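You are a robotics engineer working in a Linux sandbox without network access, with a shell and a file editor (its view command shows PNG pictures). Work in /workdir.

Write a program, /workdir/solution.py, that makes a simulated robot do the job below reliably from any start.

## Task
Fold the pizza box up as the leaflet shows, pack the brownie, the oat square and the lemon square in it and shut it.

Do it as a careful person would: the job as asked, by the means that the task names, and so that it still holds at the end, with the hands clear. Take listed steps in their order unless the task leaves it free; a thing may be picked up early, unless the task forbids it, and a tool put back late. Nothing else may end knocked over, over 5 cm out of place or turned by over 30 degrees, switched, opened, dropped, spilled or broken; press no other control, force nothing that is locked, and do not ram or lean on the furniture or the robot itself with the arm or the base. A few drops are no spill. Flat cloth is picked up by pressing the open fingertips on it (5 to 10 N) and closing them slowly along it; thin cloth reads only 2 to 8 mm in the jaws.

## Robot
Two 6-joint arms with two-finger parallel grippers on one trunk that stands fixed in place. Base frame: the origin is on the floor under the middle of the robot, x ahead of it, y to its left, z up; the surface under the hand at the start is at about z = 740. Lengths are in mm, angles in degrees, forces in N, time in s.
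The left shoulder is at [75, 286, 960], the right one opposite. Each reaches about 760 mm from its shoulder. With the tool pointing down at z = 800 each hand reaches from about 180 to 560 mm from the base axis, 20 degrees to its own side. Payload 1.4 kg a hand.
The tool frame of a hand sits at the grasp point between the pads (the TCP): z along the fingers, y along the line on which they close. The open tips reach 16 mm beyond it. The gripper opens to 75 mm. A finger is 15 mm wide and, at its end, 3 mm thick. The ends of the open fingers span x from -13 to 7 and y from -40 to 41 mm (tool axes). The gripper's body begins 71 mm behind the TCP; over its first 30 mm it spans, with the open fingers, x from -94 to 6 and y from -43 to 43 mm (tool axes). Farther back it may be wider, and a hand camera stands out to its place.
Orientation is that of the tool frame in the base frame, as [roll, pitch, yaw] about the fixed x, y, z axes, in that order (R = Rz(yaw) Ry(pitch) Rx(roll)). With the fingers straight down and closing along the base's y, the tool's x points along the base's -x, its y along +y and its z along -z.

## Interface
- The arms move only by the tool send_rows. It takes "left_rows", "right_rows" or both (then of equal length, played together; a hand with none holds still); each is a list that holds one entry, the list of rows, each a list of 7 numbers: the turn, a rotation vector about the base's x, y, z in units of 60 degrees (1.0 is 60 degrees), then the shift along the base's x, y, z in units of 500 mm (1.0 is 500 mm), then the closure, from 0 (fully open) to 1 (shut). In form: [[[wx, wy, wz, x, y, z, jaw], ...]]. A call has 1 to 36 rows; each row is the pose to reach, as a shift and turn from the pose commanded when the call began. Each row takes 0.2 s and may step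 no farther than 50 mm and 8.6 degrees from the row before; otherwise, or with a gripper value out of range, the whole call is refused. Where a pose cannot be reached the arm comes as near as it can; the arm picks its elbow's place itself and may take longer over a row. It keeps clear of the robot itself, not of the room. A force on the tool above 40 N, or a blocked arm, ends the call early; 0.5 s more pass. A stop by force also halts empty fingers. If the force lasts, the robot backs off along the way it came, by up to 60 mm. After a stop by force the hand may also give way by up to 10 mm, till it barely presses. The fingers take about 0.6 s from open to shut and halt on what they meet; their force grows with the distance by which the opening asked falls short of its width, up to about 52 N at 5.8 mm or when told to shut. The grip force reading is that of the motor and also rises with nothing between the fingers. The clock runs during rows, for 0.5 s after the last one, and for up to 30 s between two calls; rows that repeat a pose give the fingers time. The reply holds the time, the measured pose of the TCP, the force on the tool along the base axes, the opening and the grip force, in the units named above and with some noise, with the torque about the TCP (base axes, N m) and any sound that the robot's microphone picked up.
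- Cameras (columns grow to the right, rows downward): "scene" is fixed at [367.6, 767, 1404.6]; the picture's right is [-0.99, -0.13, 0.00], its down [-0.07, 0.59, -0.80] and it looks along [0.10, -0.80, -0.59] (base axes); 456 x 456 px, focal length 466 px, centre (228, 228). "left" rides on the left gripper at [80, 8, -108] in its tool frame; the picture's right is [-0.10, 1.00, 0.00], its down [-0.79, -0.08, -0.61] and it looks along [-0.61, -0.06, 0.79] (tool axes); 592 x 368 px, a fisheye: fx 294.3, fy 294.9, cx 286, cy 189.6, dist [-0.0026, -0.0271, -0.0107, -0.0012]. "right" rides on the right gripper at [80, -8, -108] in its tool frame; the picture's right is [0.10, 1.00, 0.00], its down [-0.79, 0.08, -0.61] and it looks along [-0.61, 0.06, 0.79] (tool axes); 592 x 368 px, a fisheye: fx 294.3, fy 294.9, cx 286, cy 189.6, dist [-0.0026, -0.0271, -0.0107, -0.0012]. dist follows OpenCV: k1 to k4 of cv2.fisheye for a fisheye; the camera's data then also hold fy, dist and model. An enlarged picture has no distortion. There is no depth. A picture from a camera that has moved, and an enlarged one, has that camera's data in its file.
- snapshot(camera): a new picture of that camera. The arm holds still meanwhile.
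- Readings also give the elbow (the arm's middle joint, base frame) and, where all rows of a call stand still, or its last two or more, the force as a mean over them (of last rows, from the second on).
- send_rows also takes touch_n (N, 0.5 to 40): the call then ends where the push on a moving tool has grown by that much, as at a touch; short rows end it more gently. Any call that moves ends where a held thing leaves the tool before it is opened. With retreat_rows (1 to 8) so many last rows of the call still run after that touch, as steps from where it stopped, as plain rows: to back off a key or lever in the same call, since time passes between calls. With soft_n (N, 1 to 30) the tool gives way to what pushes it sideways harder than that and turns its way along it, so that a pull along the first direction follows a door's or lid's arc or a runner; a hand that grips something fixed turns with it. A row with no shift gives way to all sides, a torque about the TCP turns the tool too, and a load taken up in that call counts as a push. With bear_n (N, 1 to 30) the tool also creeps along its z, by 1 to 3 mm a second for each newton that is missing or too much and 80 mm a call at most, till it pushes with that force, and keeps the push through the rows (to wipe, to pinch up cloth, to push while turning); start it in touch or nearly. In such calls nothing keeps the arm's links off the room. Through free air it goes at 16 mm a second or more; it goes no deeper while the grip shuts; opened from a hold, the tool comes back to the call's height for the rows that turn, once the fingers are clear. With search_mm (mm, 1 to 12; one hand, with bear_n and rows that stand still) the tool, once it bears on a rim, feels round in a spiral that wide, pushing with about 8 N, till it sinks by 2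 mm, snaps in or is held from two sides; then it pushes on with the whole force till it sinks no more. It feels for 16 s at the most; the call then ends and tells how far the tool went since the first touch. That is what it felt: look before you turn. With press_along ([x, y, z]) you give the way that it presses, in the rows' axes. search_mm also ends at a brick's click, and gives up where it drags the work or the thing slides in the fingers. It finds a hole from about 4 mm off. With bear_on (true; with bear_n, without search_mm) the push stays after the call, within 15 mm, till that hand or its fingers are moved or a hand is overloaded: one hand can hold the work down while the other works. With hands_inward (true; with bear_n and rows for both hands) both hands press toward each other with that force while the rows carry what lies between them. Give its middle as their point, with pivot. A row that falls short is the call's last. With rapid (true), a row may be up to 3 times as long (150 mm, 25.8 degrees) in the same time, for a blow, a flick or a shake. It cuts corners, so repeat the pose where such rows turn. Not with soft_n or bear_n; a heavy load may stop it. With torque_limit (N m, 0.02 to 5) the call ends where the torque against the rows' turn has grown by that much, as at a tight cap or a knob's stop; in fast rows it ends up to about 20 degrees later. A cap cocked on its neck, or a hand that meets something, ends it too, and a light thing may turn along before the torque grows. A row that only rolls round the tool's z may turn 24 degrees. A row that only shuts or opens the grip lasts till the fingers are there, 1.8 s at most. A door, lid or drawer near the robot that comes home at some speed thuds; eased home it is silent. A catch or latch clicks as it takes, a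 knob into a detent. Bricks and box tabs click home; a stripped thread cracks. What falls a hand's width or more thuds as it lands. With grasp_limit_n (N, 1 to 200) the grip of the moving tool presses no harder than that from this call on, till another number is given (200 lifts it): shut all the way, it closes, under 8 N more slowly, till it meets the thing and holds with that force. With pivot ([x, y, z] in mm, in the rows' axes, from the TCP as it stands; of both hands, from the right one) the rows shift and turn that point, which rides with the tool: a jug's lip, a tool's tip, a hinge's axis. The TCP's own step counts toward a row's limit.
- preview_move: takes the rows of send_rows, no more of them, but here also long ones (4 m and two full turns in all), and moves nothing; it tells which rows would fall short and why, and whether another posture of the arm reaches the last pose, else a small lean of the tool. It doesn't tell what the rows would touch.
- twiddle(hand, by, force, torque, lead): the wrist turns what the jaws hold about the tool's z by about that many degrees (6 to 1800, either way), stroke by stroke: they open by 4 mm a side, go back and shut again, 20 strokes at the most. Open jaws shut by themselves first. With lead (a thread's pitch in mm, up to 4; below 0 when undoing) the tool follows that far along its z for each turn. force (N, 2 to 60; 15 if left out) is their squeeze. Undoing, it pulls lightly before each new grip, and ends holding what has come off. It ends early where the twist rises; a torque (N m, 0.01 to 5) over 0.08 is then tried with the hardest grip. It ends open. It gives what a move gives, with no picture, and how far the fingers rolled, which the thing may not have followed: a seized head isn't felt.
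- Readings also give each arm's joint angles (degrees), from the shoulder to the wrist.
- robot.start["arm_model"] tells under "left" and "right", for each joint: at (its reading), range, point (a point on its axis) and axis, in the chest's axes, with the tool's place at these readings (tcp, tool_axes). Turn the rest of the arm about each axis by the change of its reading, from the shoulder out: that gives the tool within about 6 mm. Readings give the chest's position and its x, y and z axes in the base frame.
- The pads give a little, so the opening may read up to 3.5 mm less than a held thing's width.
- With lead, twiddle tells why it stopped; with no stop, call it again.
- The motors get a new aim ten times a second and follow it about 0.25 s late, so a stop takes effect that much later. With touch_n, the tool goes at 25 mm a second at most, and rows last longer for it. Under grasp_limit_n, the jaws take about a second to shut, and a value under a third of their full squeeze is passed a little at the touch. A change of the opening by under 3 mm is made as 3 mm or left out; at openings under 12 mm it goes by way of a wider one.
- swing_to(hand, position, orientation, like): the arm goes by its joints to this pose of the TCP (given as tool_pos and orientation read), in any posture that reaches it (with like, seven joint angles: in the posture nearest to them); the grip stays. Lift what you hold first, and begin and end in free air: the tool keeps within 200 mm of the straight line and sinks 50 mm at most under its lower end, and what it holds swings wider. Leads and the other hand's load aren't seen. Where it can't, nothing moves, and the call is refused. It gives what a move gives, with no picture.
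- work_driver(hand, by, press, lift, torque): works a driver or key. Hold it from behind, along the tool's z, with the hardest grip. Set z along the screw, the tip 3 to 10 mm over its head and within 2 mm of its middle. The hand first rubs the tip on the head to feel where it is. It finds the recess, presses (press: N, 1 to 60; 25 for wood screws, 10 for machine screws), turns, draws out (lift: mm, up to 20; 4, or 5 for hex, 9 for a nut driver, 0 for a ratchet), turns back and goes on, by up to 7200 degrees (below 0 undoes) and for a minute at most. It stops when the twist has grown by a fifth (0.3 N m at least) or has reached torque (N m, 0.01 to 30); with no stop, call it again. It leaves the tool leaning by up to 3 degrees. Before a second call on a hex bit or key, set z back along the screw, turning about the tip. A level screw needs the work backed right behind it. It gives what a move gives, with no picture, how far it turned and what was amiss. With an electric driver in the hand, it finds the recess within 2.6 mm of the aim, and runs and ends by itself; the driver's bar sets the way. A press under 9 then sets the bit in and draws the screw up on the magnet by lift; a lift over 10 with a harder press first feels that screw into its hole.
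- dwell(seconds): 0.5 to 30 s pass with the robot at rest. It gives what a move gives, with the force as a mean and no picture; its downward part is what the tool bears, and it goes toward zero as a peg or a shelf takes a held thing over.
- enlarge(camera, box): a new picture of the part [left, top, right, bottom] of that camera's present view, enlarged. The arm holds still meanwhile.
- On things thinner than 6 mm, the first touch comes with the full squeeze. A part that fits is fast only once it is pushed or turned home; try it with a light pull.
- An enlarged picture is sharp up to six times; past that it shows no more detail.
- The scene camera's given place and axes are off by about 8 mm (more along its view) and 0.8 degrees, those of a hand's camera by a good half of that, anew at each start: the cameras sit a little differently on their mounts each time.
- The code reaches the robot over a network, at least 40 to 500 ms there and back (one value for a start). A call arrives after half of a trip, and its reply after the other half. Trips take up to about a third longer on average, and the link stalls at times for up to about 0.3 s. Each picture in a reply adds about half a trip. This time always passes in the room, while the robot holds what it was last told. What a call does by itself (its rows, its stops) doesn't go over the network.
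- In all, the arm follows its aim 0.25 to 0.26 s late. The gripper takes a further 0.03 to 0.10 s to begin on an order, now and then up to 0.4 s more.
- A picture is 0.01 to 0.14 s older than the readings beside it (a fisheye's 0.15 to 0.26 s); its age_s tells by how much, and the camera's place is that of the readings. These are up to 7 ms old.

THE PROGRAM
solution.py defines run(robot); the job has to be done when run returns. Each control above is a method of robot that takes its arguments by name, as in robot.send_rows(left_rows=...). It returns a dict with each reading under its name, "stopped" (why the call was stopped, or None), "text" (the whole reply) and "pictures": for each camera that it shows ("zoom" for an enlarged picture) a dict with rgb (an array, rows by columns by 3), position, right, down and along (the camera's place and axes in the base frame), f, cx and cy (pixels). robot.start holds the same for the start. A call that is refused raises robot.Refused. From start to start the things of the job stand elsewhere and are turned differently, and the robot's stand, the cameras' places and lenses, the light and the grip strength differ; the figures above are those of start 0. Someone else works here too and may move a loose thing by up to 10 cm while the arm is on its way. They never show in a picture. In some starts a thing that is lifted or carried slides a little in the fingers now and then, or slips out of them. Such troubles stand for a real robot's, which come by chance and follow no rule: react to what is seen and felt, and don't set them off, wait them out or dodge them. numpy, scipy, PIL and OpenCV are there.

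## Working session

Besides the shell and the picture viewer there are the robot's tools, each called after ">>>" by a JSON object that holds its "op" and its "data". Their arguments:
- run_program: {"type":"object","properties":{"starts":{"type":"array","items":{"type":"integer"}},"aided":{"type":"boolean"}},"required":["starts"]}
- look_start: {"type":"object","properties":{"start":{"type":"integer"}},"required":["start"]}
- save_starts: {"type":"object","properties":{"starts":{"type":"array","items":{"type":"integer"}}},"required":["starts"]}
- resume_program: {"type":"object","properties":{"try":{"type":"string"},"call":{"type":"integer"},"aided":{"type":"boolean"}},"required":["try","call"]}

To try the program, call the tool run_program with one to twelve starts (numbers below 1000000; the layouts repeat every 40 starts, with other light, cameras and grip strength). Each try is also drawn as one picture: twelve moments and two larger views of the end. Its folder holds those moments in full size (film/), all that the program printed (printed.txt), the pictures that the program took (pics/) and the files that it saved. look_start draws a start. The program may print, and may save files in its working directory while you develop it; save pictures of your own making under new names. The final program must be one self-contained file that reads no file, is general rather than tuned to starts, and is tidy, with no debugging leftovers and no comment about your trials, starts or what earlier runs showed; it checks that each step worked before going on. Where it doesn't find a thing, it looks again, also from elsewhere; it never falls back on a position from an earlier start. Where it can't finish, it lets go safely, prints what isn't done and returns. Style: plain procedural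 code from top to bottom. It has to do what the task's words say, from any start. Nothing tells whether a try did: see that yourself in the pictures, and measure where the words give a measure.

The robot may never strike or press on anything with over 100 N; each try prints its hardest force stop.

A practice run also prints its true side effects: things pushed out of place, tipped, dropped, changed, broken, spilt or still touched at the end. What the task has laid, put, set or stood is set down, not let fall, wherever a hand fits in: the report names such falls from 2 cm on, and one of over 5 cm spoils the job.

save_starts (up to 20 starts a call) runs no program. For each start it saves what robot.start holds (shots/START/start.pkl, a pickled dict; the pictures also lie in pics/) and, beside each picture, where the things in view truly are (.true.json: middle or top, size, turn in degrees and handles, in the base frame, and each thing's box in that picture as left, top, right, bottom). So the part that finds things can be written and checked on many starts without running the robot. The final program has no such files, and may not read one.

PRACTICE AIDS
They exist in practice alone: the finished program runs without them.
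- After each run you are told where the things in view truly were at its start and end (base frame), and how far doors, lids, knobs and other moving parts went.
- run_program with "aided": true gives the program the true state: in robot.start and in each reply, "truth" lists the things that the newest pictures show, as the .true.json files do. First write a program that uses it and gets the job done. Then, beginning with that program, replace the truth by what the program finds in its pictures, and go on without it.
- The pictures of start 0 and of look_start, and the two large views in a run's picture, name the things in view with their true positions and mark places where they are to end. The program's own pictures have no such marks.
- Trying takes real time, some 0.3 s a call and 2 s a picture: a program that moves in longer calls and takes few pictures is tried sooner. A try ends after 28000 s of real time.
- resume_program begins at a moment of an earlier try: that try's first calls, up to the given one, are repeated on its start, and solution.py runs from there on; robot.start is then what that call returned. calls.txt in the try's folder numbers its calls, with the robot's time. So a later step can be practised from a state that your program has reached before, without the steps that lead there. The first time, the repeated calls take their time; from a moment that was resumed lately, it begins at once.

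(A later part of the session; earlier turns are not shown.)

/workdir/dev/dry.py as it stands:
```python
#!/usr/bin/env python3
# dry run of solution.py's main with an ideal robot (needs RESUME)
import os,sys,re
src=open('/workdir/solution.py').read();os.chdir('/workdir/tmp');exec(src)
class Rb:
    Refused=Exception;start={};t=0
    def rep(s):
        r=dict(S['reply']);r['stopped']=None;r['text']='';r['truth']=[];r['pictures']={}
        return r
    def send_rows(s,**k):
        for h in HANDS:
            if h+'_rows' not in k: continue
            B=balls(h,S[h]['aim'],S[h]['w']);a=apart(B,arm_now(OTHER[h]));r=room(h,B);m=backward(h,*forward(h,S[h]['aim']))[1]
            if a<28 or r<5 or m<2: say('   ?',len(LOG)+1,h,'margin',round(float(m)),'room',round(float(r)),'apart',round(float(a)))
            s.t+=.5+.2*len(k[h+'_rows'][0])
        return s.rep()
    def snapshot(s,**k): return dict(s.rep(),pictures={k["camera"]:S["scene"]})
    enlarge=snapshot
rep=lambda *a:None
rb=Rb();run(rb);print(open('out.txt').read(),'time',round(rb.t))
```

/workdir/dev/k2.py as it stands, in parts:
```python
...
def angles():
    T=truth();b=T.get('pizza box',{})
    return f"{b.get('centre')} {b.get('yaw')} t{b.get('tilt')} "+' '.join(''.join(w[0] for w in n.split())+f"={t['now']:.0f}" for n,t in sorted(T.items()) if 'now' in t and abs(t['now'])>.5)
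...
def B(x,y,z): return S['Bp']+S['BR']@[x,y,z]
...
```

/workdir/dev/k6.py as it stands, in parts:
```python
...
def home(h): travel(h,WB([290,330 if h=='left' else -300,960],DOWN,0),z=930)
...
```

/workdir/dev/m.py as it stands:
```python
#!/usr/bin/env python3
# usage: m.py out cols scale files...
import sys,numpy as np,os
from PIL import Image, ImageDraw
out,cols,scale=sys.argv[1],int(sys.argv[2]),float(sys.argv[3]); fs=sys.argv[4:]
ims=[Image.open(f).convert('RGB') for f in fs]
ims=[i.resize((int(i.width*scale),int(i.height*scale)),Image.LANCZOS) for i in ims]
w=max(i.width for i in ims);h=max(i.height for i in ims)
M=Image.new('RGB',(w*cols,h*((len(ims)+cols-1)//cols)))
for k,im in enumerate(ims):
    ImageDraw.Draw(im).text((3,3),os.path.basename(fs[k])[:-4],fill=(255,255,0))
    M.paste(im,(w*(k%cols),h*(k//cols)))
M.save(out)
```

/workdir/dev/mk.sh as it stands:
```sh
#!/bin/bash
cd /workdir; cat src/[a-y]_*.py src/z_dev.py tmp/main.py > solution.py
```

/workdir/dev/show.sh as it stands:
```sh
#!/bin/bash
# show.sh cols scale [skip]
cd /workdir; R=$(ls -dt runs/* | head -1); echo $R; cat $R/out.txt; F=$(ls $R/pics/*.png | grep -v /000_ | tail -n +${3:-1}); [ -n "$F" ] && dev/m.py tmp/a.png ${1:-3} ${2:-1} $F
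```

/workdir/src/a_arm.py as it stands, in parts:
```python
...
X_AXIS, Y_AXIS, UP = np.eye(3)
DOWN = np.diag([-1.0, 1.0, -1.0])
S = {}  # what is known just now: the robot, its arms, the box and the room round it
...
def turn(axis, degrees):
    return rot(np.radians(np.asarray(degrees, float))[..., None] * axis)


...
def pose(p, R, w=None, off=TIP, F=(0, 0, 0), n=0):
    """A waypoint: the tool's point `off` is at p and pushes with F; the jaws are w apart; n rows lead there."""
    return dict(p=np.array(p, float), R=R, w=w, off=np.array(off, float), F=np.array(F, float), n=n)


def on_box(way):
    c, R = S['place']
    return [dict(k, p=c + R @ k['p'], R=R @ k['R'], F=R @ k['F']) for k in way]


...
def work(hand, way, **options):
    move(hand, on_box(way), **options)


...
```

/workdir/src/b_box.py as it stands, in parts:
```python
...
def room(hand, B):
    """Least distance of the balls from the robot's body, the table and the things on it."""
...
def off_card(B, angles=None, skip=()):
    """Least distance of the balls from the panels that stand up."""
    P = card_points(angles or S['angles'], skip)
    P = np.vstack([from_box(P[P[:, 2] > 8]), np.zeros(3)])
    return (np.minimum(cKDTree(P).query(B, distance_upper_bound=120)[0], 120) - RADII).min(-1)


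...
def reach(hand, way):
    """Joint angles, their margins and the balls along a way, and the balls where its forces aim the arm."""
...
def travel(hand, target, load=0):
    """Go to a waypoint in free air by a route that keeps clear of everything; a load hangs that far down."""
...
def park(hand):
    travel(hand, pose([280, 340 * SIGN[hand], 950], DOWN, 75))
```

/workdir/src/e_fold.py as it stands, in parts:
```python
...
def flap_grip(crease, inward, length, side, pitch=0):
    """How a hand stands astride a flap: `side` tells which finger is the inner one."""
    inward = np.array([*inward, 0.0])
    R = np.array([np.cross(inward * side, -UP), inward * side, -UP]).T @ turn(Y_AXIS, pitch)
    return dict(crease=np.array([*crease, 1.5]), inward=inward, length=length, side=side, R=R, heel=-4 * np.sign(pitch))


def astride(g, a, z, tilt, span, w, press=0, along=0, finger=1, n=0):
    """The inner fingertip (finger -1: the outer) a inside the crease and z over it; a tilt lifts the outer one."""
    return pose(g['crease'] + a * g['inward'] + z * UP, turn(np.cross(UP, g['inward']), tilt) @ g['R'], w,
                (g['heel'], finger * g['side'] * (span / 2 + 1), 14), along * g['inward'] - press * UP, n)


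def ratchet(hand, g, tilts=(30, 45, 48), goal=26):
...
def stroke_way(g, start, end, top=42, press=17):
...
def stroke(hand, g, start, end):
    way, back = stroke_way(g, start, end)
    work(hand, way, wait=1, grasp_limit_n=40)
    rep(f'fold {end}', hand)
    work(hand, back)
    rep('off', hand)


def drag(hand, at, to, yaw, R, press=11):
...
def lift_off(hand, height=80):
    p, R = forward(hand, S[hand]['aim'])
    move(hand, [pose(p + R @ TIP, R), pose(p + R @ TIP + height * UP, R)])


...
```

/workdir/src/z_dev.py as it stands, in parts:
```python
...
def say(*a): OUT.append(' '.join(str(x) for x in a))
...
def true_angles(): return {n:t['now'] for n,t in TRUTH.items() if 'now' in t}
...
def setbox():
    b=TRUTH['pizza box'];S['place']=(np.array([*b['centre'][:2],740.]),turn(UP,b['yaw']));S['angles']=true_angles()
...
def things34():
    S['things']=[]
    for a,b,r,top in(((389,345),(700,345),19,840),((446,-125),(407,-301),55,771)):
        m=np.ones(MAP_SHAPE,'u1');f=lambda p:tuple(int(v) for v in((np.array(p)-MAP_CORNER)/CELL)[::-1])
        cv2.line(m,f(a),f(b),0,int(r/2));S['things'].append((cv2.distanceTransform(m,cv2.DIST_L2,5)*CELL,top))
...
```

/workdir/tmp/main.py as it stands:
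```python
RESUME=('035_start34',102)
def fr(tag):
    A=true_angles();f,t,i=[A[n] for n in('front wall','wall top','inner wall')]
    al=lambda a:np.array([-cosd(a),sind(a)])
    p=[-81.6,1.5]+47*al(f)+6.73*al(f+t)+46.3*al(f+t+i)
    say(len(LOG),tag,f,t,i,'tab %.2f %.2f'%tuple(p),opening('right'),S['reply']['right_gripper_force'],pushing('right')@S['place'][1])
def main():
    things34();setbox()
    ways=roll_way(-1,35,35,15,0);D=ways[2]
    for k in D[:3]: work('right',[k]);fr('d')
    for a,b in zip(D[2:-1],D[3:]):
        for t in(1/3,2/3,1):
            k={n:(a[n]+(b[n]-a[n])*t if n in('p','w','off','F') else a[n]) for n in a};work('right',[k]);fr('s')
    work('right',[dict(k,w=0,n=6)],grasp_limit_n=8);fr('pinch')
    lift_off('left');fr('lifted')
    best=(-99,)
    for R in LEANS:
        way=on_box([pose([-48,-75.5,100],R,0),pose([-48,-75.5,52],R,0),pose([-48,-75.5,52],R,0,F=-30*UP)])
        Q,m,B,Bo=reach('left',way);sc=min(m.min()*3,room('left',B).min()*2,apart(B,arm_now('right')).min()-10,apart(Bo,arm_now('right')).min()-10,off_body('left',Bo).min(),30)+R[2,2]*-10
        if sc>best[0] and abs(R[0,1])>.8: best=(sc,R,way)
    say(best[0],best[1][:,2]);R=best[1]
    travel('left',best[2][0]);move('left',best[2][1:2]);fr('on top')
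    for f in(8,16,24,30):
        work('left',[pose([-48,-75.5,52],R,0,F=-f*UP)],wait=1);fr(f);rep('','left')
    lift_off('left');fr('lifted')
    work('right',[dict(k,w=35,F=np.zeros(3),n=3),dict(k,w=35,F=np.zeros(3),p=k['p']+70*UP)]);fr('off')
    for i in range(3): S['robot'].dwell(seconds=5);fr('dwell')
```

```bash
cd /workdir && cat $(ls -dt runs/* | head -1)/out.txt
```

```text
103 d 94.9 51.4 24.4 tab -26.29 59.54 62.2 0.0 [ -4.8   0.9 -16.5]
104 d 94.1 52.9 27.6 tab -26.50 56.40 56.2 0.1 [ -6.1   0.4 -18.6]
105 d 92.3 57.9 32.1 tab -27.61 49.95 42.2 0.1 [ -6.4   1.3 -18. ]
106 s 91.7 60.0 32.8 tab -28.12 48.04 37.7 0.0 [ -6.8   2.1 -18.5]
107 s 91.5 61.5 33.2 tab -28.34 46.54 33.7 0.1 [ -6.8   2.5 -18.2]
108 s 91.5 61.0 34.6 tab -28.46 45.87 32.2 12.7 [ -7.2   3.3 -18.5]
109 s 91.5 59.3 38.0 tab -28.74 44.68 30.0 12.6 [ -8.    3.5 -19.6]
110 s 91.5 56.7 42.4 tab -29.14 43.51 27.4 18.9 [ -8.9   3.8 -20.9]
111 s 91.5 55.7 44.7 tab -29.41 42.58 25.5 21.0 [ -9.6   3.9 -21.7]
112 s 91.4 43.7 62.4 tab -31.53 39.31 21.8 15.5 [ -9.4   3.7 -21.4]
113 s 91.4 43.8 63.0 tab -31.69 38.77 21.1 22.6 [ -9.7   3.7 -21.7]
114 s 90.5 52.1 78.3 tab -40.85 22.27 12.6 7.7 [ -9.7   4.  -21.6]
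115 s 90.5 52.4 78.3 tab -40.99 22.06 12.6 7.3 [-10.1   4.1 -21.9]
116 s 90.5 55.8 79.5 tab -43.31 19.04 11.1 11.1 [-10.    4.1 -21.6]
117 s 90.5 56.9 84.7 tab -47.08 15.59 10.0 18.1 [-10.2   4.1 -21.6]
118 pinch 90.5 56.9 84.9 tab -47.21 15.49 10.0 17.4 [-10.2   4.1 -21.6]
119 lifted 90.5 56.0 85.6 tab -47.14 15.68 9.6 16.8 [ -8.3   3.6 -19.4]
33.37225394372599 [ 0.4 -0.2 -0.9]
121 on top 90.5 55.7 93.2 tab -52.03 12.39 8.9 7.5 [ -7.9   3.5 -18.7]
122 8 90.5 58.0 87.7 tab -49.70 13.54 9.2 8.9 [ -7.7   3.4 -18.5]
122  l -48,-75,52 e-1,-1,1 F1,-0,-8 w0.0 | 403,155,-89 fw90 iw88 lbe61 lfe90 ls90 rbe73 rfe90 rs90 wt58
123 16 90.5 59.8 84.9 tab -48.92 13.81 9.2 9.9 [ -7.7   3.4 -18.5]
123  l -48,-75,52 e-4,-7,-5 F1,0,-15 w0.0 | 403,155,-89 iw85 wt60
124 24 90.5 60.6 83.2 tab -48.28 14.15 9.6 10.3 [ -7.7   3.4 -18.5]
124  l -48,-75,52 e-5,-6,-6 F1,-0,-23 w0.0 | 403,155,-89 iw83
125 30 90.5 61.8 82.0 tab -48.21 14.03 9.6 10.1 [ -7.6   3.3 -18.2]
125  l -48,-75,52 e-5,-6,-7 F1,-0,-29 w0.0 | 403,155,-89 wt62
126 lifted 90.5 61.3 82.9 tab -48.50 13.89 9.2 9.2 [ -7.5   3.3 -18.1]
127 off 52.0 34.4 53.9 tab -75.34 74.83 35.1 0.1 [ 1.3 -0.1  2.1]
128 dwell 51.6 34.4 53.8 tab -75.90 74.93 35.1 0.1 [ 1.3 -0.1  2.1]
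129 dwell 51.6 34.4 53.8 tab -75.90 74.93 35.1 0.1 [ 1.3 -0.1  2.1]
130 dwell 51.6 34.4 53.8 tab -75.90 74.93 35.1 0.1 [ 1.3 -0.1  2.1]
```

```bash
cd /workdir && cat > dev/ang.py <<'EOF'
#!/usr/bin/env python3
import pickle,sys,glob,os
d=sorted(glob.glob('/workdir/runs/%s*'%sys.argv[1]))[-1];L=pickle.load(open(d+'/log.pkl','rb'));a,b=int(sys.argv[2]),int(sys.argv[3])
names=sys.argv[4].split(',');T={}
for i,(n,r,st) in enumerate(L):
    for t in r.get('truth',[]):
        if 'now' in t: T[''.join(w[0] for w in t['name'].split()[2:])]=t['now']
        if t['name']=='pizza box': B=t
    if a<=i+1<=b: print(i+1,' '.join(f"{k}{T.get(k)}" for k in names),B['centre'],B['yaw'],B['tilt'],r.get('right_tool_pos'),r.get('right_force'))
EOF
chmod +x dev/ang.py; dev/ang.py 039 99 118 fw,wt,iw,lfe,rfe,ls,rs
```

```text
99 fw92.0 wt11.0 iw8.9 lfe97.5 rfe96.3 ls76.9 rs74.7 [398.0, 146.0, 741.0] -89.0 0 [354.7, 112.0, 849.7] [-6.3, -4.3, 0.0]
100 fw44.0 wt1.4 iw1.4 lfe73.7 rfe71.8 ls76.9 rs74.7 [398.0, 146.0, 741.0] -89.0 0 [265.3, 110.6, 874.5] [0.1, -0.7, -3.5]
101 fw95.0 wt13.0 iw10.5 lfe109.6 rfe107.8 ls75.1 rs73.7 [398.0, 146.0, 741.0] -89.0 0 [308.2, 111.7, 846.5] [-5.8, -1.0, 0.3]
102 fw95.1 wt53.3 iw17.6 lfe118.3 rfe118.3 ls77.6 rs77.7 [398.0, 146.0, 741.0] -89.0 0 [319.7, 110.7, 820.5] [-2.4, -3.0, 12.5]
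103 fw94.9 wt51.4 iw24.4 lfe119.1 rfe119.3 ls78.6 rs78.6 [398.0, 146.0, 741.0] -89.0 0 [316.4, 112.4, 817.8] [-1.7, -5.4, 15.6]
104 fw94.1 wt52.9 iw27.6 lfe119.1 rfe119.0 ls80.3 rs80.3 [398.0, 146.0, 741.0] -89.0 0 [318.4, 113.0, 815.0] [-0.7, -4.6, 18.6]
105 fw92.3 wt57.9 iw32.1 lfe116.9 rfe116.1 ls84.2 rs84.3 [398.0, 146.0, 741.0] -89.0 0 [325.3, 113.3, 811.5] [-2.1, -6.3, 17.4]
106 fw91.7 wt60.0 iw32.8 lfe114.9 rfe115.0 ls85.5 rs85.5 [398.0, 146.0, 741.0] -89.0 0 [327.2, 113.5, 810.3] [-1.5, -4.2, 17.0]
107 fw91.5 wt61.5 iw33.2 lfe114.6 rfe114.7 ls86.5 rs86.5 [398.0, 146.0, 741.0] -89.0 0 [329.4, 113.4, 809.1] [-1.4, -5.6, 17.2]
108 fw91.5 wt61.0 iw34.6 lfe114.6 rfe114.7 ls86.8 rs86.8 [398.0, 146.0, 741.0] -89.0 0 [330.1, 113.2, 809.0] [-3.2, -5.8, 18.0]
109 fw91.5 wt59.3 iw38.0 lfe114.4 rfe114.5 ls87.2 rs87.2 [398.0, 146.0, 741.0] -89.0 0 [328.9, 113.3, 808.7] [-1.6, -5.2, 17.7]
110 fw91.5 wt56.7 iw42.4 lfe114.0 rfe114.1 ls87.5 rs87.6 [398.0, 146.0, 741.0] -89.0 0 [327.9, 113.4, 808.6] [-0.8, -6.2, 19.8]
111 fw91.5 wt55.7 iw44.7 lfe113.8 rfe113.9 ls87.9 rs87.9 [398.0, 146.0, 741.0] -89.0 0 [327.1, 113.6, 808.6] [-2.5, -7.1, 20.2]
112 fw91.4 wt43.7 iw62.4 lfe111.5 rfe111.5 ls88.3 rs88.4 [398.0, 146.0, 741.0] -89.0 0 [324.9, 113.7, 808.3] [-1.1, -7.6, 18.5]
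113 fw91.4 wt43.8 iw63.0 lfe111.3 rfe111.4 ls88.6 rs88.6 [398.0, 146.0, 741.0] -89.0 0 [324.8, 113.9, 808.2] [-0.7, -8.2, 21.3]
114 fw90.5 wt52.1 iw78.3 lfe90.0 rfe90.0 ls90.4 rs90.4 [398.0, 146.0, 741.0] -89.0 0 [320.1, 114.3, 807.6] [-1.5, -6.1, 18.8]
115 fw90.5 wt52.4 iw78.3 lfe90.0 rfe90.0 ls90.4 rs90.4 [398.0, 146.0, 741.0] -89.0 0 [320.1, 114.5, 807.6] [-1.3, -7.8, 19.6]
116 fw90.5 wt55.8 iw79.5 lfe90.0 rfe90.0 ls90.4 rs90.4 [398.0, 146.0, 741.0] -89.0 0 [319.7, 114.6, 807.6] [-3.2, -8.4, 19.7]
117 fw90.5 wt56.9 iw84.7 lfe90.0 rfe90.0 ls90.4 rs90.4 [398.0, 146.0, 741.0] -89.0 0 [319.0, 114.9, 807.9] [-1.6, -7.8, 20.0]
118 fw90.5 wt56.9 iw84.9 lfe90.0 rfe90.0 ls90.4 rs90.4 [398.0, 146.0, 741.0] -89.0 0 [319.0, 115.0, 807.9] [-1.4, -6.7, 18.8]
```

```bash
cd /workdir && dev/ang.py 039 50 99 ls,rs,lfe,rfe,lbe,rbe,fw | cut -d'[' -f1 | awk '{k=$2$3$4$5$6$7; if(k!=p) print; p=k}'; cat runs/032*/out.txt | head -30; cat runs/033*/out.txt
```

```text
50 ls84.2 rs72.7 lfe-8.1 rfe0.0 lbe-8.2 rbe0.2 fw0.2 
51 ls84.1 rs132.3 lfe-8.1 rfe-0.1 lbe-8.2 rbe0.1 fw0.2 
52 ls84.1 rs148.1 lfe-8.1 rfe-25.5 lbe-8.2 rbe-25.7 fw0.3 
53 ls84.0 rs83.9 lfe-8.1 rfe-8.9 lbe-8.2 rbe-9.1 fw0.3 
56 ls84.0 rs83.8 lfe-8.1 rfe-8.9 lbe-8.2 rbe-9.1 fw0.3 
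58 ls87.8 rs83.8 lfe143.3 rfe-8.9 lbe-8.2 rbe-9.1 fw0.4 
59 ls84.4 rs83.8 lfe72.5 rfe-8.9 lbe-8.2 rbe-9.1 fw0.3 
60 ls84.4 rs83.7 lfe72.5 rfe-8.9 lbe-8.2 rbe-9.1 fw0.3 
66 ls84.4 rs88.4 lfe72.5 rfe139.8 lbe-8.2 rbe-9.1 fw0.2 
67 ls84.4 rs84.1 lfe72.5 rfe71.6 lbe-8.2 rbe-9.1 fw0.2 
68 ls84.3 rs84.1 lfe72.5 rfe71.6 lbe-8.2 rbe-9.1 fw0.2 
73 ls84.3 rs84.1 lfe72.5 rfe73.3 lbe-8.2 rbe-9.1 fw-7.3 
74 ls86.3 rs83.6 lfe72.5 rfe71.7 lbe123.4 rbe-9.1 fw-13.1 
75 ls84.4 rs83.6 lfe72.5 rfe71.7 lbe61.1 rbe-9.1 fw-9.0 
77 ls84.4 rs83.6 lfe72.5 rfe71.7 lbe60.8 rbe-9.1 fw-0.6 
81 ls84.3 rs83.6 lfe72.5 rfe71.6 lbe60.8 rbe-9.1 fw-0.1 
82 ls84.3 rs86.0 lfe72.4 rfe71.6 lbe60.8 rbe144.1 fw-1.5 
83 ls84.3 rs84.3 lfe72.4 rfe71.6 lbe60.8 rbe73.1 fw0.2 
90 ls84.3 rs84.1 lfe72.3 rfe71.4 lbe60.8 rbe72.9 fw0.1 
93 ls86.3 rs79.0 lfe82.4 rfe74.7 lbe60.8 rbe72.9 fw42.0 
94 ls86.2 rs78.9 lfe82.4 rfe74.8 lbe60.8 rbe72.9 fw42.2 
95 ls84.7 rs78.9 lfe73.2 rfe71.3 lbe60.8 rbe72.9 fw14.7 
97 ls84.6 rs78.9 lfe73.2 rfe71.3 lbe60.8 rbe72.9 fw14.8 
99 ls76.9 rs74.7 lfe97.5 rfe96.3 lbe60.8 rbe72.9 fw92.0 
ear -1 -1 left 12 (-1, 45, 144) hold [ 35. 160.   3.] [ 0.3  0.6 -0.8]
58 turned l -58,-51,23 e-0,0,-3 F-0,-0,3 w2.2 | 371,142,-92 bw-4 lbe-8 lfe143 ls88 l3 rbe-9 rfe-9 rs84
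59 off l -46,-90,71 e2,1,1 F-0,-0,4 w22.2 | 371,142,-92 lfe72 ls84
ear 1 -1 left 22 (1, 0, 144) hold [ 35. 160.   3.] [ 0.3  0.6 -0.8]
66 turned l 52,-42,23 e-5,-0,-1 F0,0,0 w2.2 | 372,143,-92 t1 l1 rfe140 rs88
67 off l 36,-94,71 e-2,2,1 F1,-0,4 w22.2 | 372,143,-92 rfe72 rs84
ear -1 1 left 26 (-1, 0, 124) hold [  35. -160.    3.] [-0.2  0.4 -0.9]
74 turned l -50,59,23 e5,-12,-5 F-2,2,1 w2.2 | 363,143,-91 t2 fw-13 iw-14 lbe123 ls86 l-1 wt-13
75 off l -46,90,71 e-1,0,-0 F-0,0,3 w22.6 | 361,143,-91 t6 bw-2 fw-9 iw-12 lbe61 ls84 wt-11
ear 1 1 left 26 (1, 45, 144) hold [  -0. -112.    3.] [ 0.2  0.4 -0.9]
82 turned l 52,42,23 e-4,-2,-1 F1,0,1 w2.6 | 369,146,-91 fw-2 rbe144 rs86 wt1
83 off l 36,94,71 e-4,2,1 F0,-0,2 w22.2 | 369,146,-91 rbe73 rs84
91 drag l -2,4,63 e-1,1,1 F-0,0,2 w60.3 | 401,148,-90 
93 press l -10,-116,3 e-0,-2,-0 F-1,3,-20 w66.2 | 401,148,-90 
94 squeeze l -10,-116,3 e-1,-3,-0 F-1,4,-23 w62.2 | 401,148,-90 
95 tilt l -10,-125,3 e10,16,-9 F-1,-1,-15 w34.8 | 408,139,-89 iw-1 rfe105 rs92 wt6
!! 96 stopped in row 10 (left hand): the arm was blocked (hand on something outside); the commanded pose is now the measured one
^^^^^^^^^^^^^^^^^^^^^^^^^^^^^^^^^^^^^^^^^^^^^^^^^^^^^^^^^^^^^^^^^^^^^^^^^^^^
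  File "solution.py", line 179, in send
    raise Setback(reply['stopped'] or 'the %s arm fell short' % hand)
<run_path>.Setback: stopped in row 10 (left hand): the arm was blocked (hand on something outside); the commanded pose is now the measured one

tip 18.813296650439238 27.94199082170981
93 tipped l -79,-44,57 e4,-11,-3 F-1,3,-8 w2.2 | 371,144,-88 t42 bw-2 fw42 lbe61 lfe82 ls86 rbe73 rfe75 rs79
95 down l -79,-15,79 e0,0,-0 F-0,1,4 w35.1 | 398,146,-89 fw15 lfe73 ls85 rfe71
roll 27.25 15 25 -4.49264547530371 [-20.  50.   3.] [ 0.3 -0.6 -0.8]
99 rise r 25,-152,58 e2,9,4 F-0,4,2 w55.5 | 399,146,-89 fw41 iw8 lfe76 ls80 rfe73 wt9
100 rise r 25,-64,83 e1,13,0 F-0,4,1 w40.7 | 399,146,-89 fw95 iw12 lfe115 ls77 rfe110 rs75 wt17
101 over r 25,-47,50 e0,10,5 F-1,1,-11 w40.3 | 399,146,-89 iw28 lfe118 rfe118 rs78 wt48
102 swap r 25,-44,48 e-1,46,2 F1,-7,-0 w61.0 | 399,146,-89 fw81 iw68 lfe88 ls87 rfe88 rs87 wt52
103 down r 25,-52,29 e1,22,-9 F1,-3,-6 w37.4 | 399,146,-89 fw89 iw106 ls89 rs89 wt57
105 down r 25,-73,17 e2,19,-5 F0,-3,-1 w7.8 | 399,146,-89 iw109 wt54
106 pinch r 25,-73,17 e2,14,-6 F-0,-2,-2 w0.0 | 399,145,-89 
[186.1, -94.2, 1104.1]
right joints allow a turn about the tool's z of: [150.0, -90.0]
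chest position: [-0.5, -0.1, 960.2]
chest axes: [[1.0, 0.0, 0.0003], [0.0, 1.0, 0.0001], [-0.0003, -0.0001, 1.0]]
107 off r 25,-73,87 e-0,3,1 F0,-1,3 w35.1 | 398,146,-90 fw51 iw62 lfe83 ls84 rfe82 rs84 wt28
111 end | 398,146,-90 
```

```bash
cd /workdir
python3 - <<'EOF'
s=open('tmp/main.py').read()
s=s.replace("RESUME=('035_start34',102)","RESUME=('035_start34',104)")
a=s.index("    for k in D[:3]");b=s.index("    work('right',[dict(k,w=0,n=6)]")
s=s[:a]+"    k=D[-1];fr('start')\n"+s[b:]
s=s.replace("    work('right',[dict(k,w=35,F=np.zeros(3),n=3),dict(k,w=35,F=np.zeros(3),p=k['p']+70*UP)]);fr('off')\n","    for w in(13,16,19,25,35):\n        work('right',[dict(k,w=w,n=2)]);fr('open')\n")
s=s.replace("seconds=5","seconds=3").replace("range(3)","range(5)")
open('tmp/main.py','w').write(s)
EOF
sed -i 's/    enlarge=snapshot/    enlarge=snapshot\n    def dwell(s,**k): return s.rep()/' dev/dry.py; dev/mk.sh && python3 dev/dry.py | tail -3
```

```text
122 dwell 90.2 72.4 107.8 tab -75.34 4.21 9.2 10.2 [-2.8  0.6 -6.8]
123 dwell 90.2 72.4 107.8 tab -75.34 4.21 9.2 10.2 [-2.8  0.6 -6.8]
 time 20
```

>>> {"op": "resume_program", "data": {"try": "035_start34", "call": 104, "aided": true}}

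```text
start 34: the program ran to its end; ended at 366 s after 19 calls; force stops 0; side effects: none; picture: runs/040_start34/film.png
truly, at the start (base frame, mm): pizza box middle [347.0, 99.0, 741.0], turned -90.0 degrees; brownie middle [446.0, -125.0, 761.0], turned 171.0 degrees; pizza box inside top [348.0, 99.0, 743.0], turned -90.0 degrees; oat square middle [426.0, -213.0, 761.0], turned 161.0 degrees; lemon square middle [407.0, -301.0, 761.0], turned 170.0 degrees; pizza box right front ear middle [239.0, -1.0, 741.0], turned to -0.0 degrees (shut 90.0, open 0.0); pizza box front wall middle [241.0, 99.0, 741.0], turned to -0.0 degrees (shut 90.0, open 0.0); pizza box wall top middle [215.0, 99.0, 741.0], turned to -0.0 degrees (shut 90.0, open 0.0); pizza box right side middle [347.0, -2.0, 741.0], turned to 0.0 degrees (shut 90.0, open 0.0); pizza box inner wall middle [188.0, 99.0, 741.0], turned to -0.0 degrees (shut 90.0, open 0.0); pizza box left front ear middle [239.0, 199.0, 741.0], turned to -0.0 degrees (shut 90.0, open 0.0); pizza box left side middle [347.0, 199.0, 741.0], turned to 0.0 degrees (shut 90.0, open 0.0); pizza box right back ear middle [451.0, -1.0, 741.0], turned to 0.0 degrees (shut 90.0, open 0.0); pizza box back wall middle [452.0, 99.0, 741.0], turned to -0.0 degrees (shut 90.0, open 0.0); serving board middle [426.0, -213.0, 746.0], turned 167.0 degrees; pizza box left back ear middle [451.0, 199.0, 741.0], turned to 0.0 degrees (shut 90.0, open 0.0)
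truly, at the end (base frame, mm): pizza box middle [398.0, 146.0, 741.0], turned -89.0 degrees; brownie middle [446.0, -125.0, 761.0], turned 171.0 degrees; pizza box inside top [400.0, 146.0, 743.0], turned -89.0 degrees; oat square middle [426.0, -213.0, 761.0], turned 161.0 degrees; lemon square middle [407.0, -301.0, 761.0], turned 170.0 degrees; pizza box right front ear middle [321.0, 97.0, 765.0], turned to 89.6 degrees (shut 90.0, open 0.0); pizza box front wall middle [317.0, 145.0, 765.0], turned to 89.4 degrees (shut 90.0, open 0.0); pizza box inner wall middle [324.0, 145.0, 766.0], turned to 91.5 degrees (shut 90.0, open 0.0); pizza box wall top middle [320.0, 145.0, 789.0], turned to 87.6 degrees (shut 90.0, open 0.0); pizza box right side middle [399.0, 69.0, 765.0], turned to 89.2 degrees (shut 90.0, open 0.0); pizza box left front ear middle [319.0, 193.0, 765.0], turned to 89.6 degrees (shut 90.0, open 0.0); pizza box left side middle [397.0, 223.0, 765.0], turned to 89.2 degrees (shut 90.0, open 0.0); pizza box right back ear middle [485.0, 96.0, 765.0], turned to 72.8 degrees (shut 90.0, open 0.0); carbon cartridge middle [389.0, 345.0, 790.0], turned -90.0 degrees; pizza box back wall middle [504.0, 148.0, 742.0], turned to 0.1 degrees (shut 90.0, open 0.0); pizza box left back ear middle [489.0, 201.0, 765.0], turned to 60.8 degrees (shut 90.0, open 0.0)
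truly, parts that move: pizza box right front ear turns from 90 (shut) to 0 (open) degrees: -0 at the start, -0 to 118.3 on the way, 89.6 at the end; pizza box front wall turns from 90 (shut) to 0 (open) degrees: -0 at the start, -0 to 95.1 on the way, 89.4 at the end; pizza box wall top turns from 90 (shut) to 0 (open) degrees: -0 at the start, -0 to 97.4 on the way, 87.6 at the end; pizza box right side turns from 90 (shut) to 0 (open) degrees: 0 at the start, 0 to 90 on the way, 89.2 at the end; pizza box inner wall turns from 90 (shut) to 0 (open) degrees: -0 at the start, -0 to 107.8 on the way, 91.5 at the end; pizza box left front ear turns from 90 (shut) to 0 (open) degrees: -0 at the start, -0 to 118.3 on the way, 89.6 at the end; pizza box left side turns from 90 (shut) to 0 (open) degrees: 0 at the start, 0 to 90 on the way, 89.2 at the end; pizza box right back ear turns from 90 (shut) to 0 (open) degrees: 0 at the start, 0 to 72.9 on the way, 72.8 at the end
```

```bash
cd /workdir && cat $(ls -dt runs/* | head -1)/out.txt
```

```text
104 start 90.2 72.4 107.8 tab -75.34 4.21 9.2 10.2 [-2.8  0.6 -6.8]
105 pinch 90.2 72.5 107.7 tab -75.33 4.20 9.2 10.7 [-2.6  0.6 -6.5]
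106 lifted 90.3 72.9 107.3 tab -75.32 4.15 9.2 10.8 [-2.6  0.7 -6.7]
33.37225394372599 [ 0.4 -0.2 -0.9]
108 on top 90.2 73.3 106.9 tab -75.31 4.11 9.2 11.0 [-2.6  0.7 -6.7]
109 8 90.0 73.9 106.4 tab -75.38 4.07 9.2 10.7 [-2.5  0.6 -6.4]
109  l -48,-75,52 e-2,-1,-2 F1,-0,-8 w0.0 | 398,146,-89 fw90 iw106 lbe61 lfe90 ls89 rbe73 rfe90 rs89 wt74
!! 110 heard: click, click
110 16 90.2 80.7 99.8 tab -75.36 3.27 9.2 12.5 [-2.4  0.5 -6.3]
110  l -48,-75,52 e-2,-0,-4 F1,-0,-15 w0.0 | 398,146,-89 iw100 wt81
111 24 90.2 81.0 99.4 tab -75.27 3.23 9.2 11.8 [-2.4  0.5 -6.3]
111  l -48,-75,52 e-3,0,-5 F1,-0,-23 w0.0 | 398,146,-89 
112 30 90.3 88.4 92.2 tab -75.35 2.36 9.2 10.5 [-2.2  0.4 -5.9]
112  l -48,-75,52 e-3,1,-6 F0,-0,-28 w0.0 | 398,146,-89 iw92 wt88
113 lifted 90.3 89.1 91.5 tab -75.35 2.28 9.2 10.0 [-2.1  0.4 -5.7]
114 open 89.4 87.6 91.5 tab -74.16 2.57 13.3 0.1 [-2.3  0.4 -6.2]
115 open 89.4 87.6 91.5 tab -74.16 2.57 16.3 0.0 [-2.2  0.3 -6.1]
116 open 89.4 87.6 91.5 tab -74.16 2.57 19.2 0.1 [-2.1  0.3 -5.9]
117 open 89.4 87.6 91.5 tab -74.16 2.57 25.2 0.1 [-2.2  0.3 -6. ]
118 open 89.4 87.6 91.5 tab -74.16 2.57 35.1 0.1 [-2.3  0.4 -6.3]
119 dwell 89.4 87.6 91.5 tab -74.16 2.57 35.1 0.1 [-2.3  0.4 -6.3]
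120 dwell 89.4 87.6 91.5 tab -74.16 2.57 35.1 0.1 [-2.3  0.4 -6.3]
121 dwell 89.4 87.6 91.5 tab -74.16 2.57 35.1 0.1 [-2.3  0.4 -6.3]
122 dwell 89.4 87.6 91.5 tab -74.16 2.57 35.1 0.1 [-2.3  0.4 -6.3]
123 dwell 89.4 87.6 91.5 tab -74.16 2.57 35.1 0.1 [-2.3  0.4 -6.3]
```

```bash
cd /workdir
cat > tmp/main.py <<'EOF'
RESUME=('040_start34',123)
def flap(name,crease,inward,L,shifts):
    best=(-99,);t=np.cross(UP,[*inward,0])[:2]
    for side in(1,-1):
      for pitch in(0,12,-12,24,-24):
        for sh in shifts:
            g=flap_grip(np.array(crease)+t*sh,inward,L,side,pitch);g['names']=[name]
            way=[astride(g,13,60,-4.5,L+16,L+16),astride(g,13,1.5,-4.5,L+16,L+16,17),astride(g,4,1.5,48,L,L,17)]+stroke_way(g,39,115)[0]+stroke_way(g,72,160)[0]
            Q,m,B,_=reach('left',on_box(way));sc=min(m.min()*4,room('left',B).min()*2,off_card(B,None,[name]).min()*3,24)-abs(pitch)/3-abs(sh)/5
            if sc>best[0]: best=(sc,g,side,pitch,sh,m.min())
    say(name,best[0],best[2:]);g=best[1]
    ratchet('left',g);setbox()
    for end in(115,140,168): stroke('left',g,true_angles().get(name,40),end);setbox()
def main():
    things34();setbox()
    lift_off('right');park('right')
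    drag('left',(0,40),(262,160),-90,turn(UP,90)@DOWN)
    if not S['robot'].start: S['place']=(np.array([262,160,740.]),turn(UP,-90));globals()['setbox']=lambda:0
    travel('left',pose([430,180,930],DOWN,75));S['robot'].snapshot(camera='left')
    flap('lid flap',(0,280.4),(0,-1),38.1,(0,-20,20))
    flap('right lid wing',(72,212),(-1,0),37.8,(0,-15,15))
    flap('left lid wing',(-72,212),(1,0),37.8,(0,-15,15))
    travel('left',pose([430,180,930],DOWN,75));S['robot'].snapshot(camera='left');rep('end')
EOF
dev/mk.sh && python3 dev/dry.py | tail -22
```

```text
lid flap 14.410109359524768 (1, 12, 0, np.float64(4.602527339881192))
right lid wing 21.0 (1, 0, 15, np.float64(9.063598345915864))
left lid wing 21.0 (-1, 0, -15, np.float64(6.230182110637988))
 time 280
```

>>> {"op": "resume_program", "data": {"try": "040_start34", "call": 123, "aided": true}}

```text
start 34: the program ran to its end; ended at 384 s after 8 calls; force stops 0; side effects: none; picture: runs/041_start34/film.png
truly, at the start (base frame, mm): pizza box middle [347.0, 99.0, 741.0], turned -90.0 degrees; brownie middle [446.0, -125.0, 761.0], turned 171.0 degrees; pizza box inside top [348.0, 99.0, 743.0], turned -90.0 degrees; oat square middle [426.0, -213.0, 761.0], turned 161.0 degrees; lemon square middle [407.0, -301.0, 761.0], turned 170.0 degrees; pizza box right front ear middle [239.0, -1.0, 741.0], turned to -0.0 degrees (shut 90.0, open 0.0); pizza box front wall middle [241.0, 99.0, 741.0], turned to -0.0 degrees (shut 90.0, open 0.0); pizza box wall top middle [215.0, 99.0, 741.0], turned to -0.0 degrees (shut 90.0, open 0.0); pizza box right side middle [347.0, -2.0, 741.0], turned to 0.0 degrees (shut 90.0, open 0.0); pizza box inner wall middle [188.0, 99.0, 741.0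], turned to -0.0 degrees (shut 90.0, open 0.0); pizza box left front ear middle [239.0, 199.0, 741.0], turned to -0.0 degrees (shut 90.0, open 0.0); pizza box left side middle [347.0, 199.0, 741.0], turned to 0.0 degrees (shut 90.0, open 0.0); pizza box right back ear middle [451.0, -1.0, 741.0], turned to 0.0 degrees (shut 90.0, open 0.0); pizza box back wall middle [452.0, 99.0, 741.0], turned to -0.0 degrees (shut 90.0, open 0.0); serving board middle [426.0, -213.0, 746.0], turned 167.0 degrees; pizza box left back ear middle [451.0, 199.0, 741.0], turned to 0.0 degrees (shut 90.0, open 0.0)
truly, at the end (base frame, mm): pizza box middle [270.0, 161.0, 741.0], turned -92.0 degrees; brownie middle [446.0, -125.0, 761.0], turned 171.0 degrees; pizza box inside top [272.0, 160.0, 743.0], turned -92.0 degrees; oat square middle [426.0, -213.0, 761.0], turned 161.0 degrees; lemon square middle [407.0, -301.0, 761.0], turned 170.0 degrees; pizza box left back ear middle [363.0, 212.0, 765.0], turned to 60.8 degrees (shut 90.0, open 0.0); pizza box right back ear middle [355.0, 107.0, 765.0], turned to 72.6 degrees (shut 90.0, open 0.0); pizza box lid middle [475.0, 155.0, 742.0], turned to -0.0 degrees (shut 90.0, open 0.0); pizza box back wall middle [375.0, 158.0, 742.0], turned to 0.0 degrees (shut 90.0, open 0.0); pizza box left lid wing middle [481.0, 245.0, 742.0], turned to 0.1 degrees (shut 90.0, open 0.0); carbon cartridge middle [389.0, 345.0, 790.0], turned -90.0 degrees; mineral cartridge middle [474.0, 345.0, 790.0], turned -90.0 degrees; pizza box right lid wing middle [476.0, 65.0, 742.0], turned to 0.1 degrees (shut 90.0, open 0.0); pizza box left side middle [272.0, 237.0, 765.0], turned to 89.2 degrees (shut 90.0, open 0.0); pizza box lid flap middle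 [571.0, 152.0, 742.0], turned to 0.3 degrees (shut 90.0, open 0.0); pizza box right side middle [268.0, 84.0, 765.0], turned to 89.2 degrees (shut 90.0, open 0.0)
truly, parts that move: pizza box right front ear turns from 90 (shut) to 0 (open) degrees: -0 at the start, -0 to 89.8 on the way, 89.6 at the end; pizza box front wall turns from 90 (shut) to 0 (open) degrees: -0 at the start, -0 to 90.3 on the way, 89.4 at the end; pizza box wall top turns from 90 (shut) to 0 (open) degrees: -0 at the start, -0 to 89.1 on the way, 87.6 at the end; pizza box right side turns from 90 (shut) to 0 (open) degrees: 0 at the start, 0 to 89.2 on the way, 89.2 at the end; pizza box inner wall turns from 90 (shut) to 0 (open) degrees: -0 at the start, -0 to 107.7 on the way, 91.5 at the end; pizza box left front ear turns from 90 (shut) to 0 (open) degrees: -0 at the start, -0 to 89.8 on the way, 89.6 at the end; pizza box left side turns from 90 (shut) to 0 (open) degrees: 0 at the start, 0 to 89.2 on the way, 89.2 at the end; pizza box right back ear turns from 90 (shut) to 0 (open) degrees: 0 at the start, 0 to 72.9 on the way, 72.6 at the end
```

```bash
cd /workdir && dev/show.sh 2 1
```

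```text
runs/041_start34
129 drag l -0,32,63 e-0,1,1 F-0,0,1 w59.9 | 270,161,-92 fw89 iw92 lbe61 lfe90 ls89 rbe73 rfe90 rs89 wt88
lid flap -9.262475400478252 (1, 12, 0, np.float64(-1.315618850119563))
^^
  File "solution.py", line 439, in ratchet
    travel(hand, on_box([astride(g, a, 60, level, wide, wide)])[0])
    ~~~~~~^^^^^^^^^^^^^^^^^^^^^^^^^^^^^^^^^^^^^^^^^^^^^^^^^^^^^^^^^
  File "solution.py", line 388, in travel
    raise Setback('a pose is beyond the %s arm' % hand)
<run_path>.Setback: a pose is beyond the left arm
```

View /workdir/tmp/a.png

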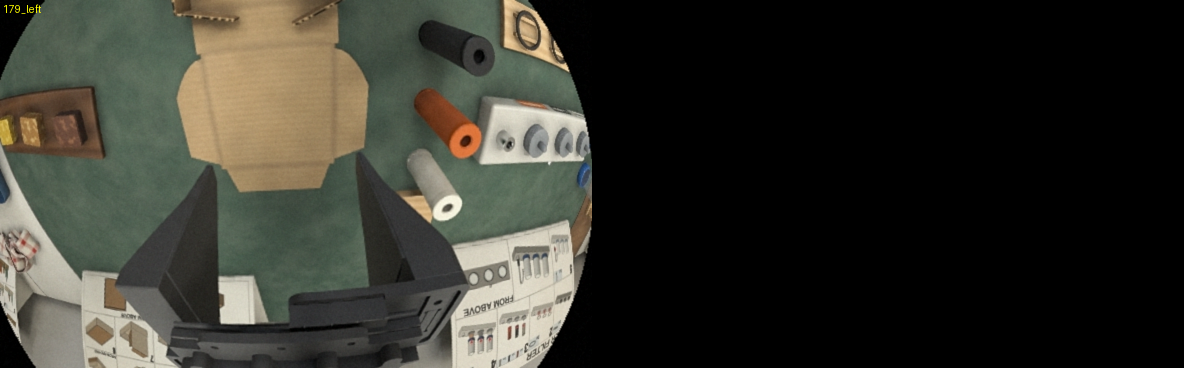

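```bash
cd /workdir && ls runs | tail -2 && tail -3 runs/041*/calls.txt && python3 - <<'EOF'
s=open('tmp/main.py').read()
s=s.replace("RESUME=('040_start34',123)","RESUME=('041_start34',129)")
s=s.replace("    lift_off('right');park('right')\n","").replace("(262,160)","(246,170)").replace("[262,160,740.]","[254,170,740.]")
s=s.replace("    travel('left',pose([430,180,930],DOWN,75));S['robot'].snapshot(camera='left')\n    flap('lid flap'","    flap('lid flap'")
open('tmp/main.py','w').write(s)
EOF
dev/mk.sh && python3 dev/dry.py | tail -22
```

```text
040_start34
041_start34
129 381.8 s send_rows
130 383.4 s send_rows
131 383.6 s snapshot
lid flap 19.548640658481077 (1, 0, -20, np.float64(5.887160164620269))
right lid wing 24.0 (1, 0, 0, np.float64(8.37888007760759))
left lid wing 16.0 (-1, 0, 0, np.float64(6.767971605328069))
   ? 203 left margin 41 room 0 apart 525
   ? 206 left margin 41 room 0 apart 525
   ? 209 left margin 41 room 0 apart 525
   ? 212 left margin 41 room 0 apart 525
   ? 215 left margin 41 room 0 apart 525
   ? 218 left margin 41 room 0 apart 525
   ? 221 left margin 41 room 0 apart 525
   ? 222 left margin 37 room 4 apart 507
 time 266
```

>>> {"op": "resume_program", "data": {"try": "041_start34", "call": 129, "aided": true}}

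```text
start 34: the program ran to its end; ended at 413 s after 14 calls; force stops 0; side effects: bake box flap is still touched; picture: runs/042_start34/film.png
truly, at the start (base frame, mm): pizza box middle [347.0, 99.0, 741.0], turned -90.0 degrees; brownie middle [446.0, -125.0, 761.0], turned 171.0 degrees; pizza box inside top [348.0, 99.0, 743.0], turned -90.0 degrees; oat square middle [426.0, -213.0, 761.0], turned 161.0 degrees; lemon square middle [407.0, -301.0, 761.0], turned 170.0 degrees; pizza box right front ear middle [239.0, -1.0, 741.0], turned to -0.0 degrees (shut 90.0, open 0.0); pizza box front wall middle [241.0, 99.0, 741.0], turned to -0.0 degrees (shut 90.0, open 0.0); pizza box wall top middle [215.0, 99.0, 741.0], turned to -0.0 degrees (shut 90.0, open 0.0); pizza box right side middle [347.0, -2.0, 741.0], turned to 0.0 degrees (shut 90.0, open 0.0); pizza box inner wall middle [188.0, 99.0, 741.0], turned to -0.0 degrees (shut 90.0, open 0.0); pizza box left front ear middle [239.0, 199.0, 741.0], turned to -0.0 degrees (shut 90.0, open 0.0); pizza box left side middle [347.0, 199.0, 741.0], turned to 0.0 degrees (shut 90.0, open 0.0); pizza box right back ear middle [451.0, -1.0, 741.0], turned to 0.0 degrees (shut 90.0, open 0.0); pizza box back wall middle [452.0, 99.0, 741.0], turned to -0.0 degrees (shut 90.0, open 0.0); serving board middle [426.0, -213.0, 746.0], turned 167.0 degrees; pizza box left back ear middle [451.0, 199.0, 741.0], turned to 0.0 degrees (shut 90.0, open 0.0)
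truly, at the end (base frame, mm): pizza box middle [253.0, 166.0, 741.0], turned -90.0 degrees; brownie middle [446.0, -125.0, 761.0], turned 171.0 degrees; pizza box inside top [254.0, 166.0, 743.0], turned -90.0 degrees; oat square middle [426.0, -213.0, 761.0], turned 161.0 degrees; lemon square middle [407.0, -301.0, 761.0], turned 170.0 degrees; pizza box lid flap middle [542.0, 167.0, 761.0], turned to 64.1 degrees (shut 90.0, open 0.0); pizza box lid middle [458.0, 167.0, 743.0], turned to 0.9 degrees (shut 90.0, open 0.0); pizza box right lid wing middle [461.0, 77.0, 743.0], turned to 0.1 degrees (shut 90.0, open 0.0); pizza box left lid wing middle [461.0, 257.0, 743.0], turned to 0.1 degrees (shut 90.0, open 0.0); pizza box back wall middle [358.0, 166.0, 741.0], turned to -0.0 degrees (shut 90.0, open 0.0); sediment cartridge middle [559.0, 345.0, 790.0], turned -90.0 degrees; mineral cartridge middle [474.0, 345.0, 790.0], turned -90.0 degrees; pizza box left back ear middle [344.0, 220.0, 765.0], turned to 60.7 degrees (shut 90.0, open 0.0); pizza box right back ear middle [339.0, 115.0, 765.0], turned to 72.5 degrees (shut 90.0, open 0.0); spout stand middle [669.0, 345.0, 758.0], turned -90.0 degrees; carbon cartridge middle [389.0, 345.0, 790.0], turned -90.0 degrees
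truly, parts that move: pizza box right front ear turns from 90 (shut) to 0 (open) degrees: -0 at the start, -0 to 89.6 on the way, 89.6 at the end; pizza box front wall turns from 90 (shut) to 0 (open) degrees: -0 at the start, -0 to 89.4 on the way, 89.4 at the end; pizza box wall top turns from 90 (shut) to 0 (open) degrees: -0 at the start, -0 to 87.6 on the way, 87.6 at the end; pizza box right side turns from 90 (shut) to 0 (open) degrees: 0 at the start, 0 to 89.2 on the way, 89.2 at the end; pizza box inner wall turns from 90 (shut) to 0 (open) degrees: -0 at the start, -0 to 91.5 on the way, 91.5 at the end; pizza box left front ear turns from 90 (shut) to 0 (open) degrees: -0 at the start, -0 to -0 on the way, -0 at the end; pizza box left side turns from 90 (shut) to 0 (open) degrees: 0 at the start, 0 to 89.2 on the way, 89.2 at the end; pizza box right back ear turns from 90 (shut) to 0 (open) degrees: 0 at the start, 0 to 72.8 on the way, 72.5 at the end
```

```bash
cd /workdir && dev/show.sh 2 1
```

```text
runs/042_start34
133 drag l -1,39,63 e-1,1,1 F-0,1,3 w59.9 | 247,170,-91 fw89 iw92 lbe61 lfe90 ls89 rbe73 rfe90 rs89 wt88
lid flap 24.0 (1, 0, 0, np.float64(7.008721633226656))
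135 press l 0,267,3 e-2,-1,-3 F0,-2,-16 w54.0 | 247,170,-91 
136 squeeze l 0,267,3 e-0,5,-4 F0,-2,-14 w43.7 | 248,170,-91 
137 tilt l 0,276,3 e-1,-11,-7 F-0,-0,-12 w23.7 | 248,170,-91 lf9
139 squeeze l 0,276,3 e-1,5,-4 F0,-2,-14 w36.6 | 250,170,-91 
140 tilt l 0,276,3 e-1,3,-3 F-0,-1,-12 w35.9 | 250,170,-91 lf43
142 squeeze l 0,276,3 e-2,5,-4 F0,-3,-14 w36.3 | 250,170,-91 lf16
!! 143 stopped in row 10 (left hand): the arm was blocked; the commanded pose is now the measured one
t, **options)
    ~~~~^^^^^^^^^^^^^^^^^^^^^^^^^^^^^^^^^^^^^^^^^^^^^^^^^^^^^^^^^^^^^^^^^^^^^^^^^^^^^^^^^^
  File "solution.py", line 179, in send
    raise Setback(reply['stopped'] or 'the %s arm fell short' % hand)
<run_path>.Setback: stopped in row 10 (left hand): the arm was blocked; the commanded pose is now the measured one
ls: cannot access 'runs/042_start34/pics/*.png': No such file or directory
```

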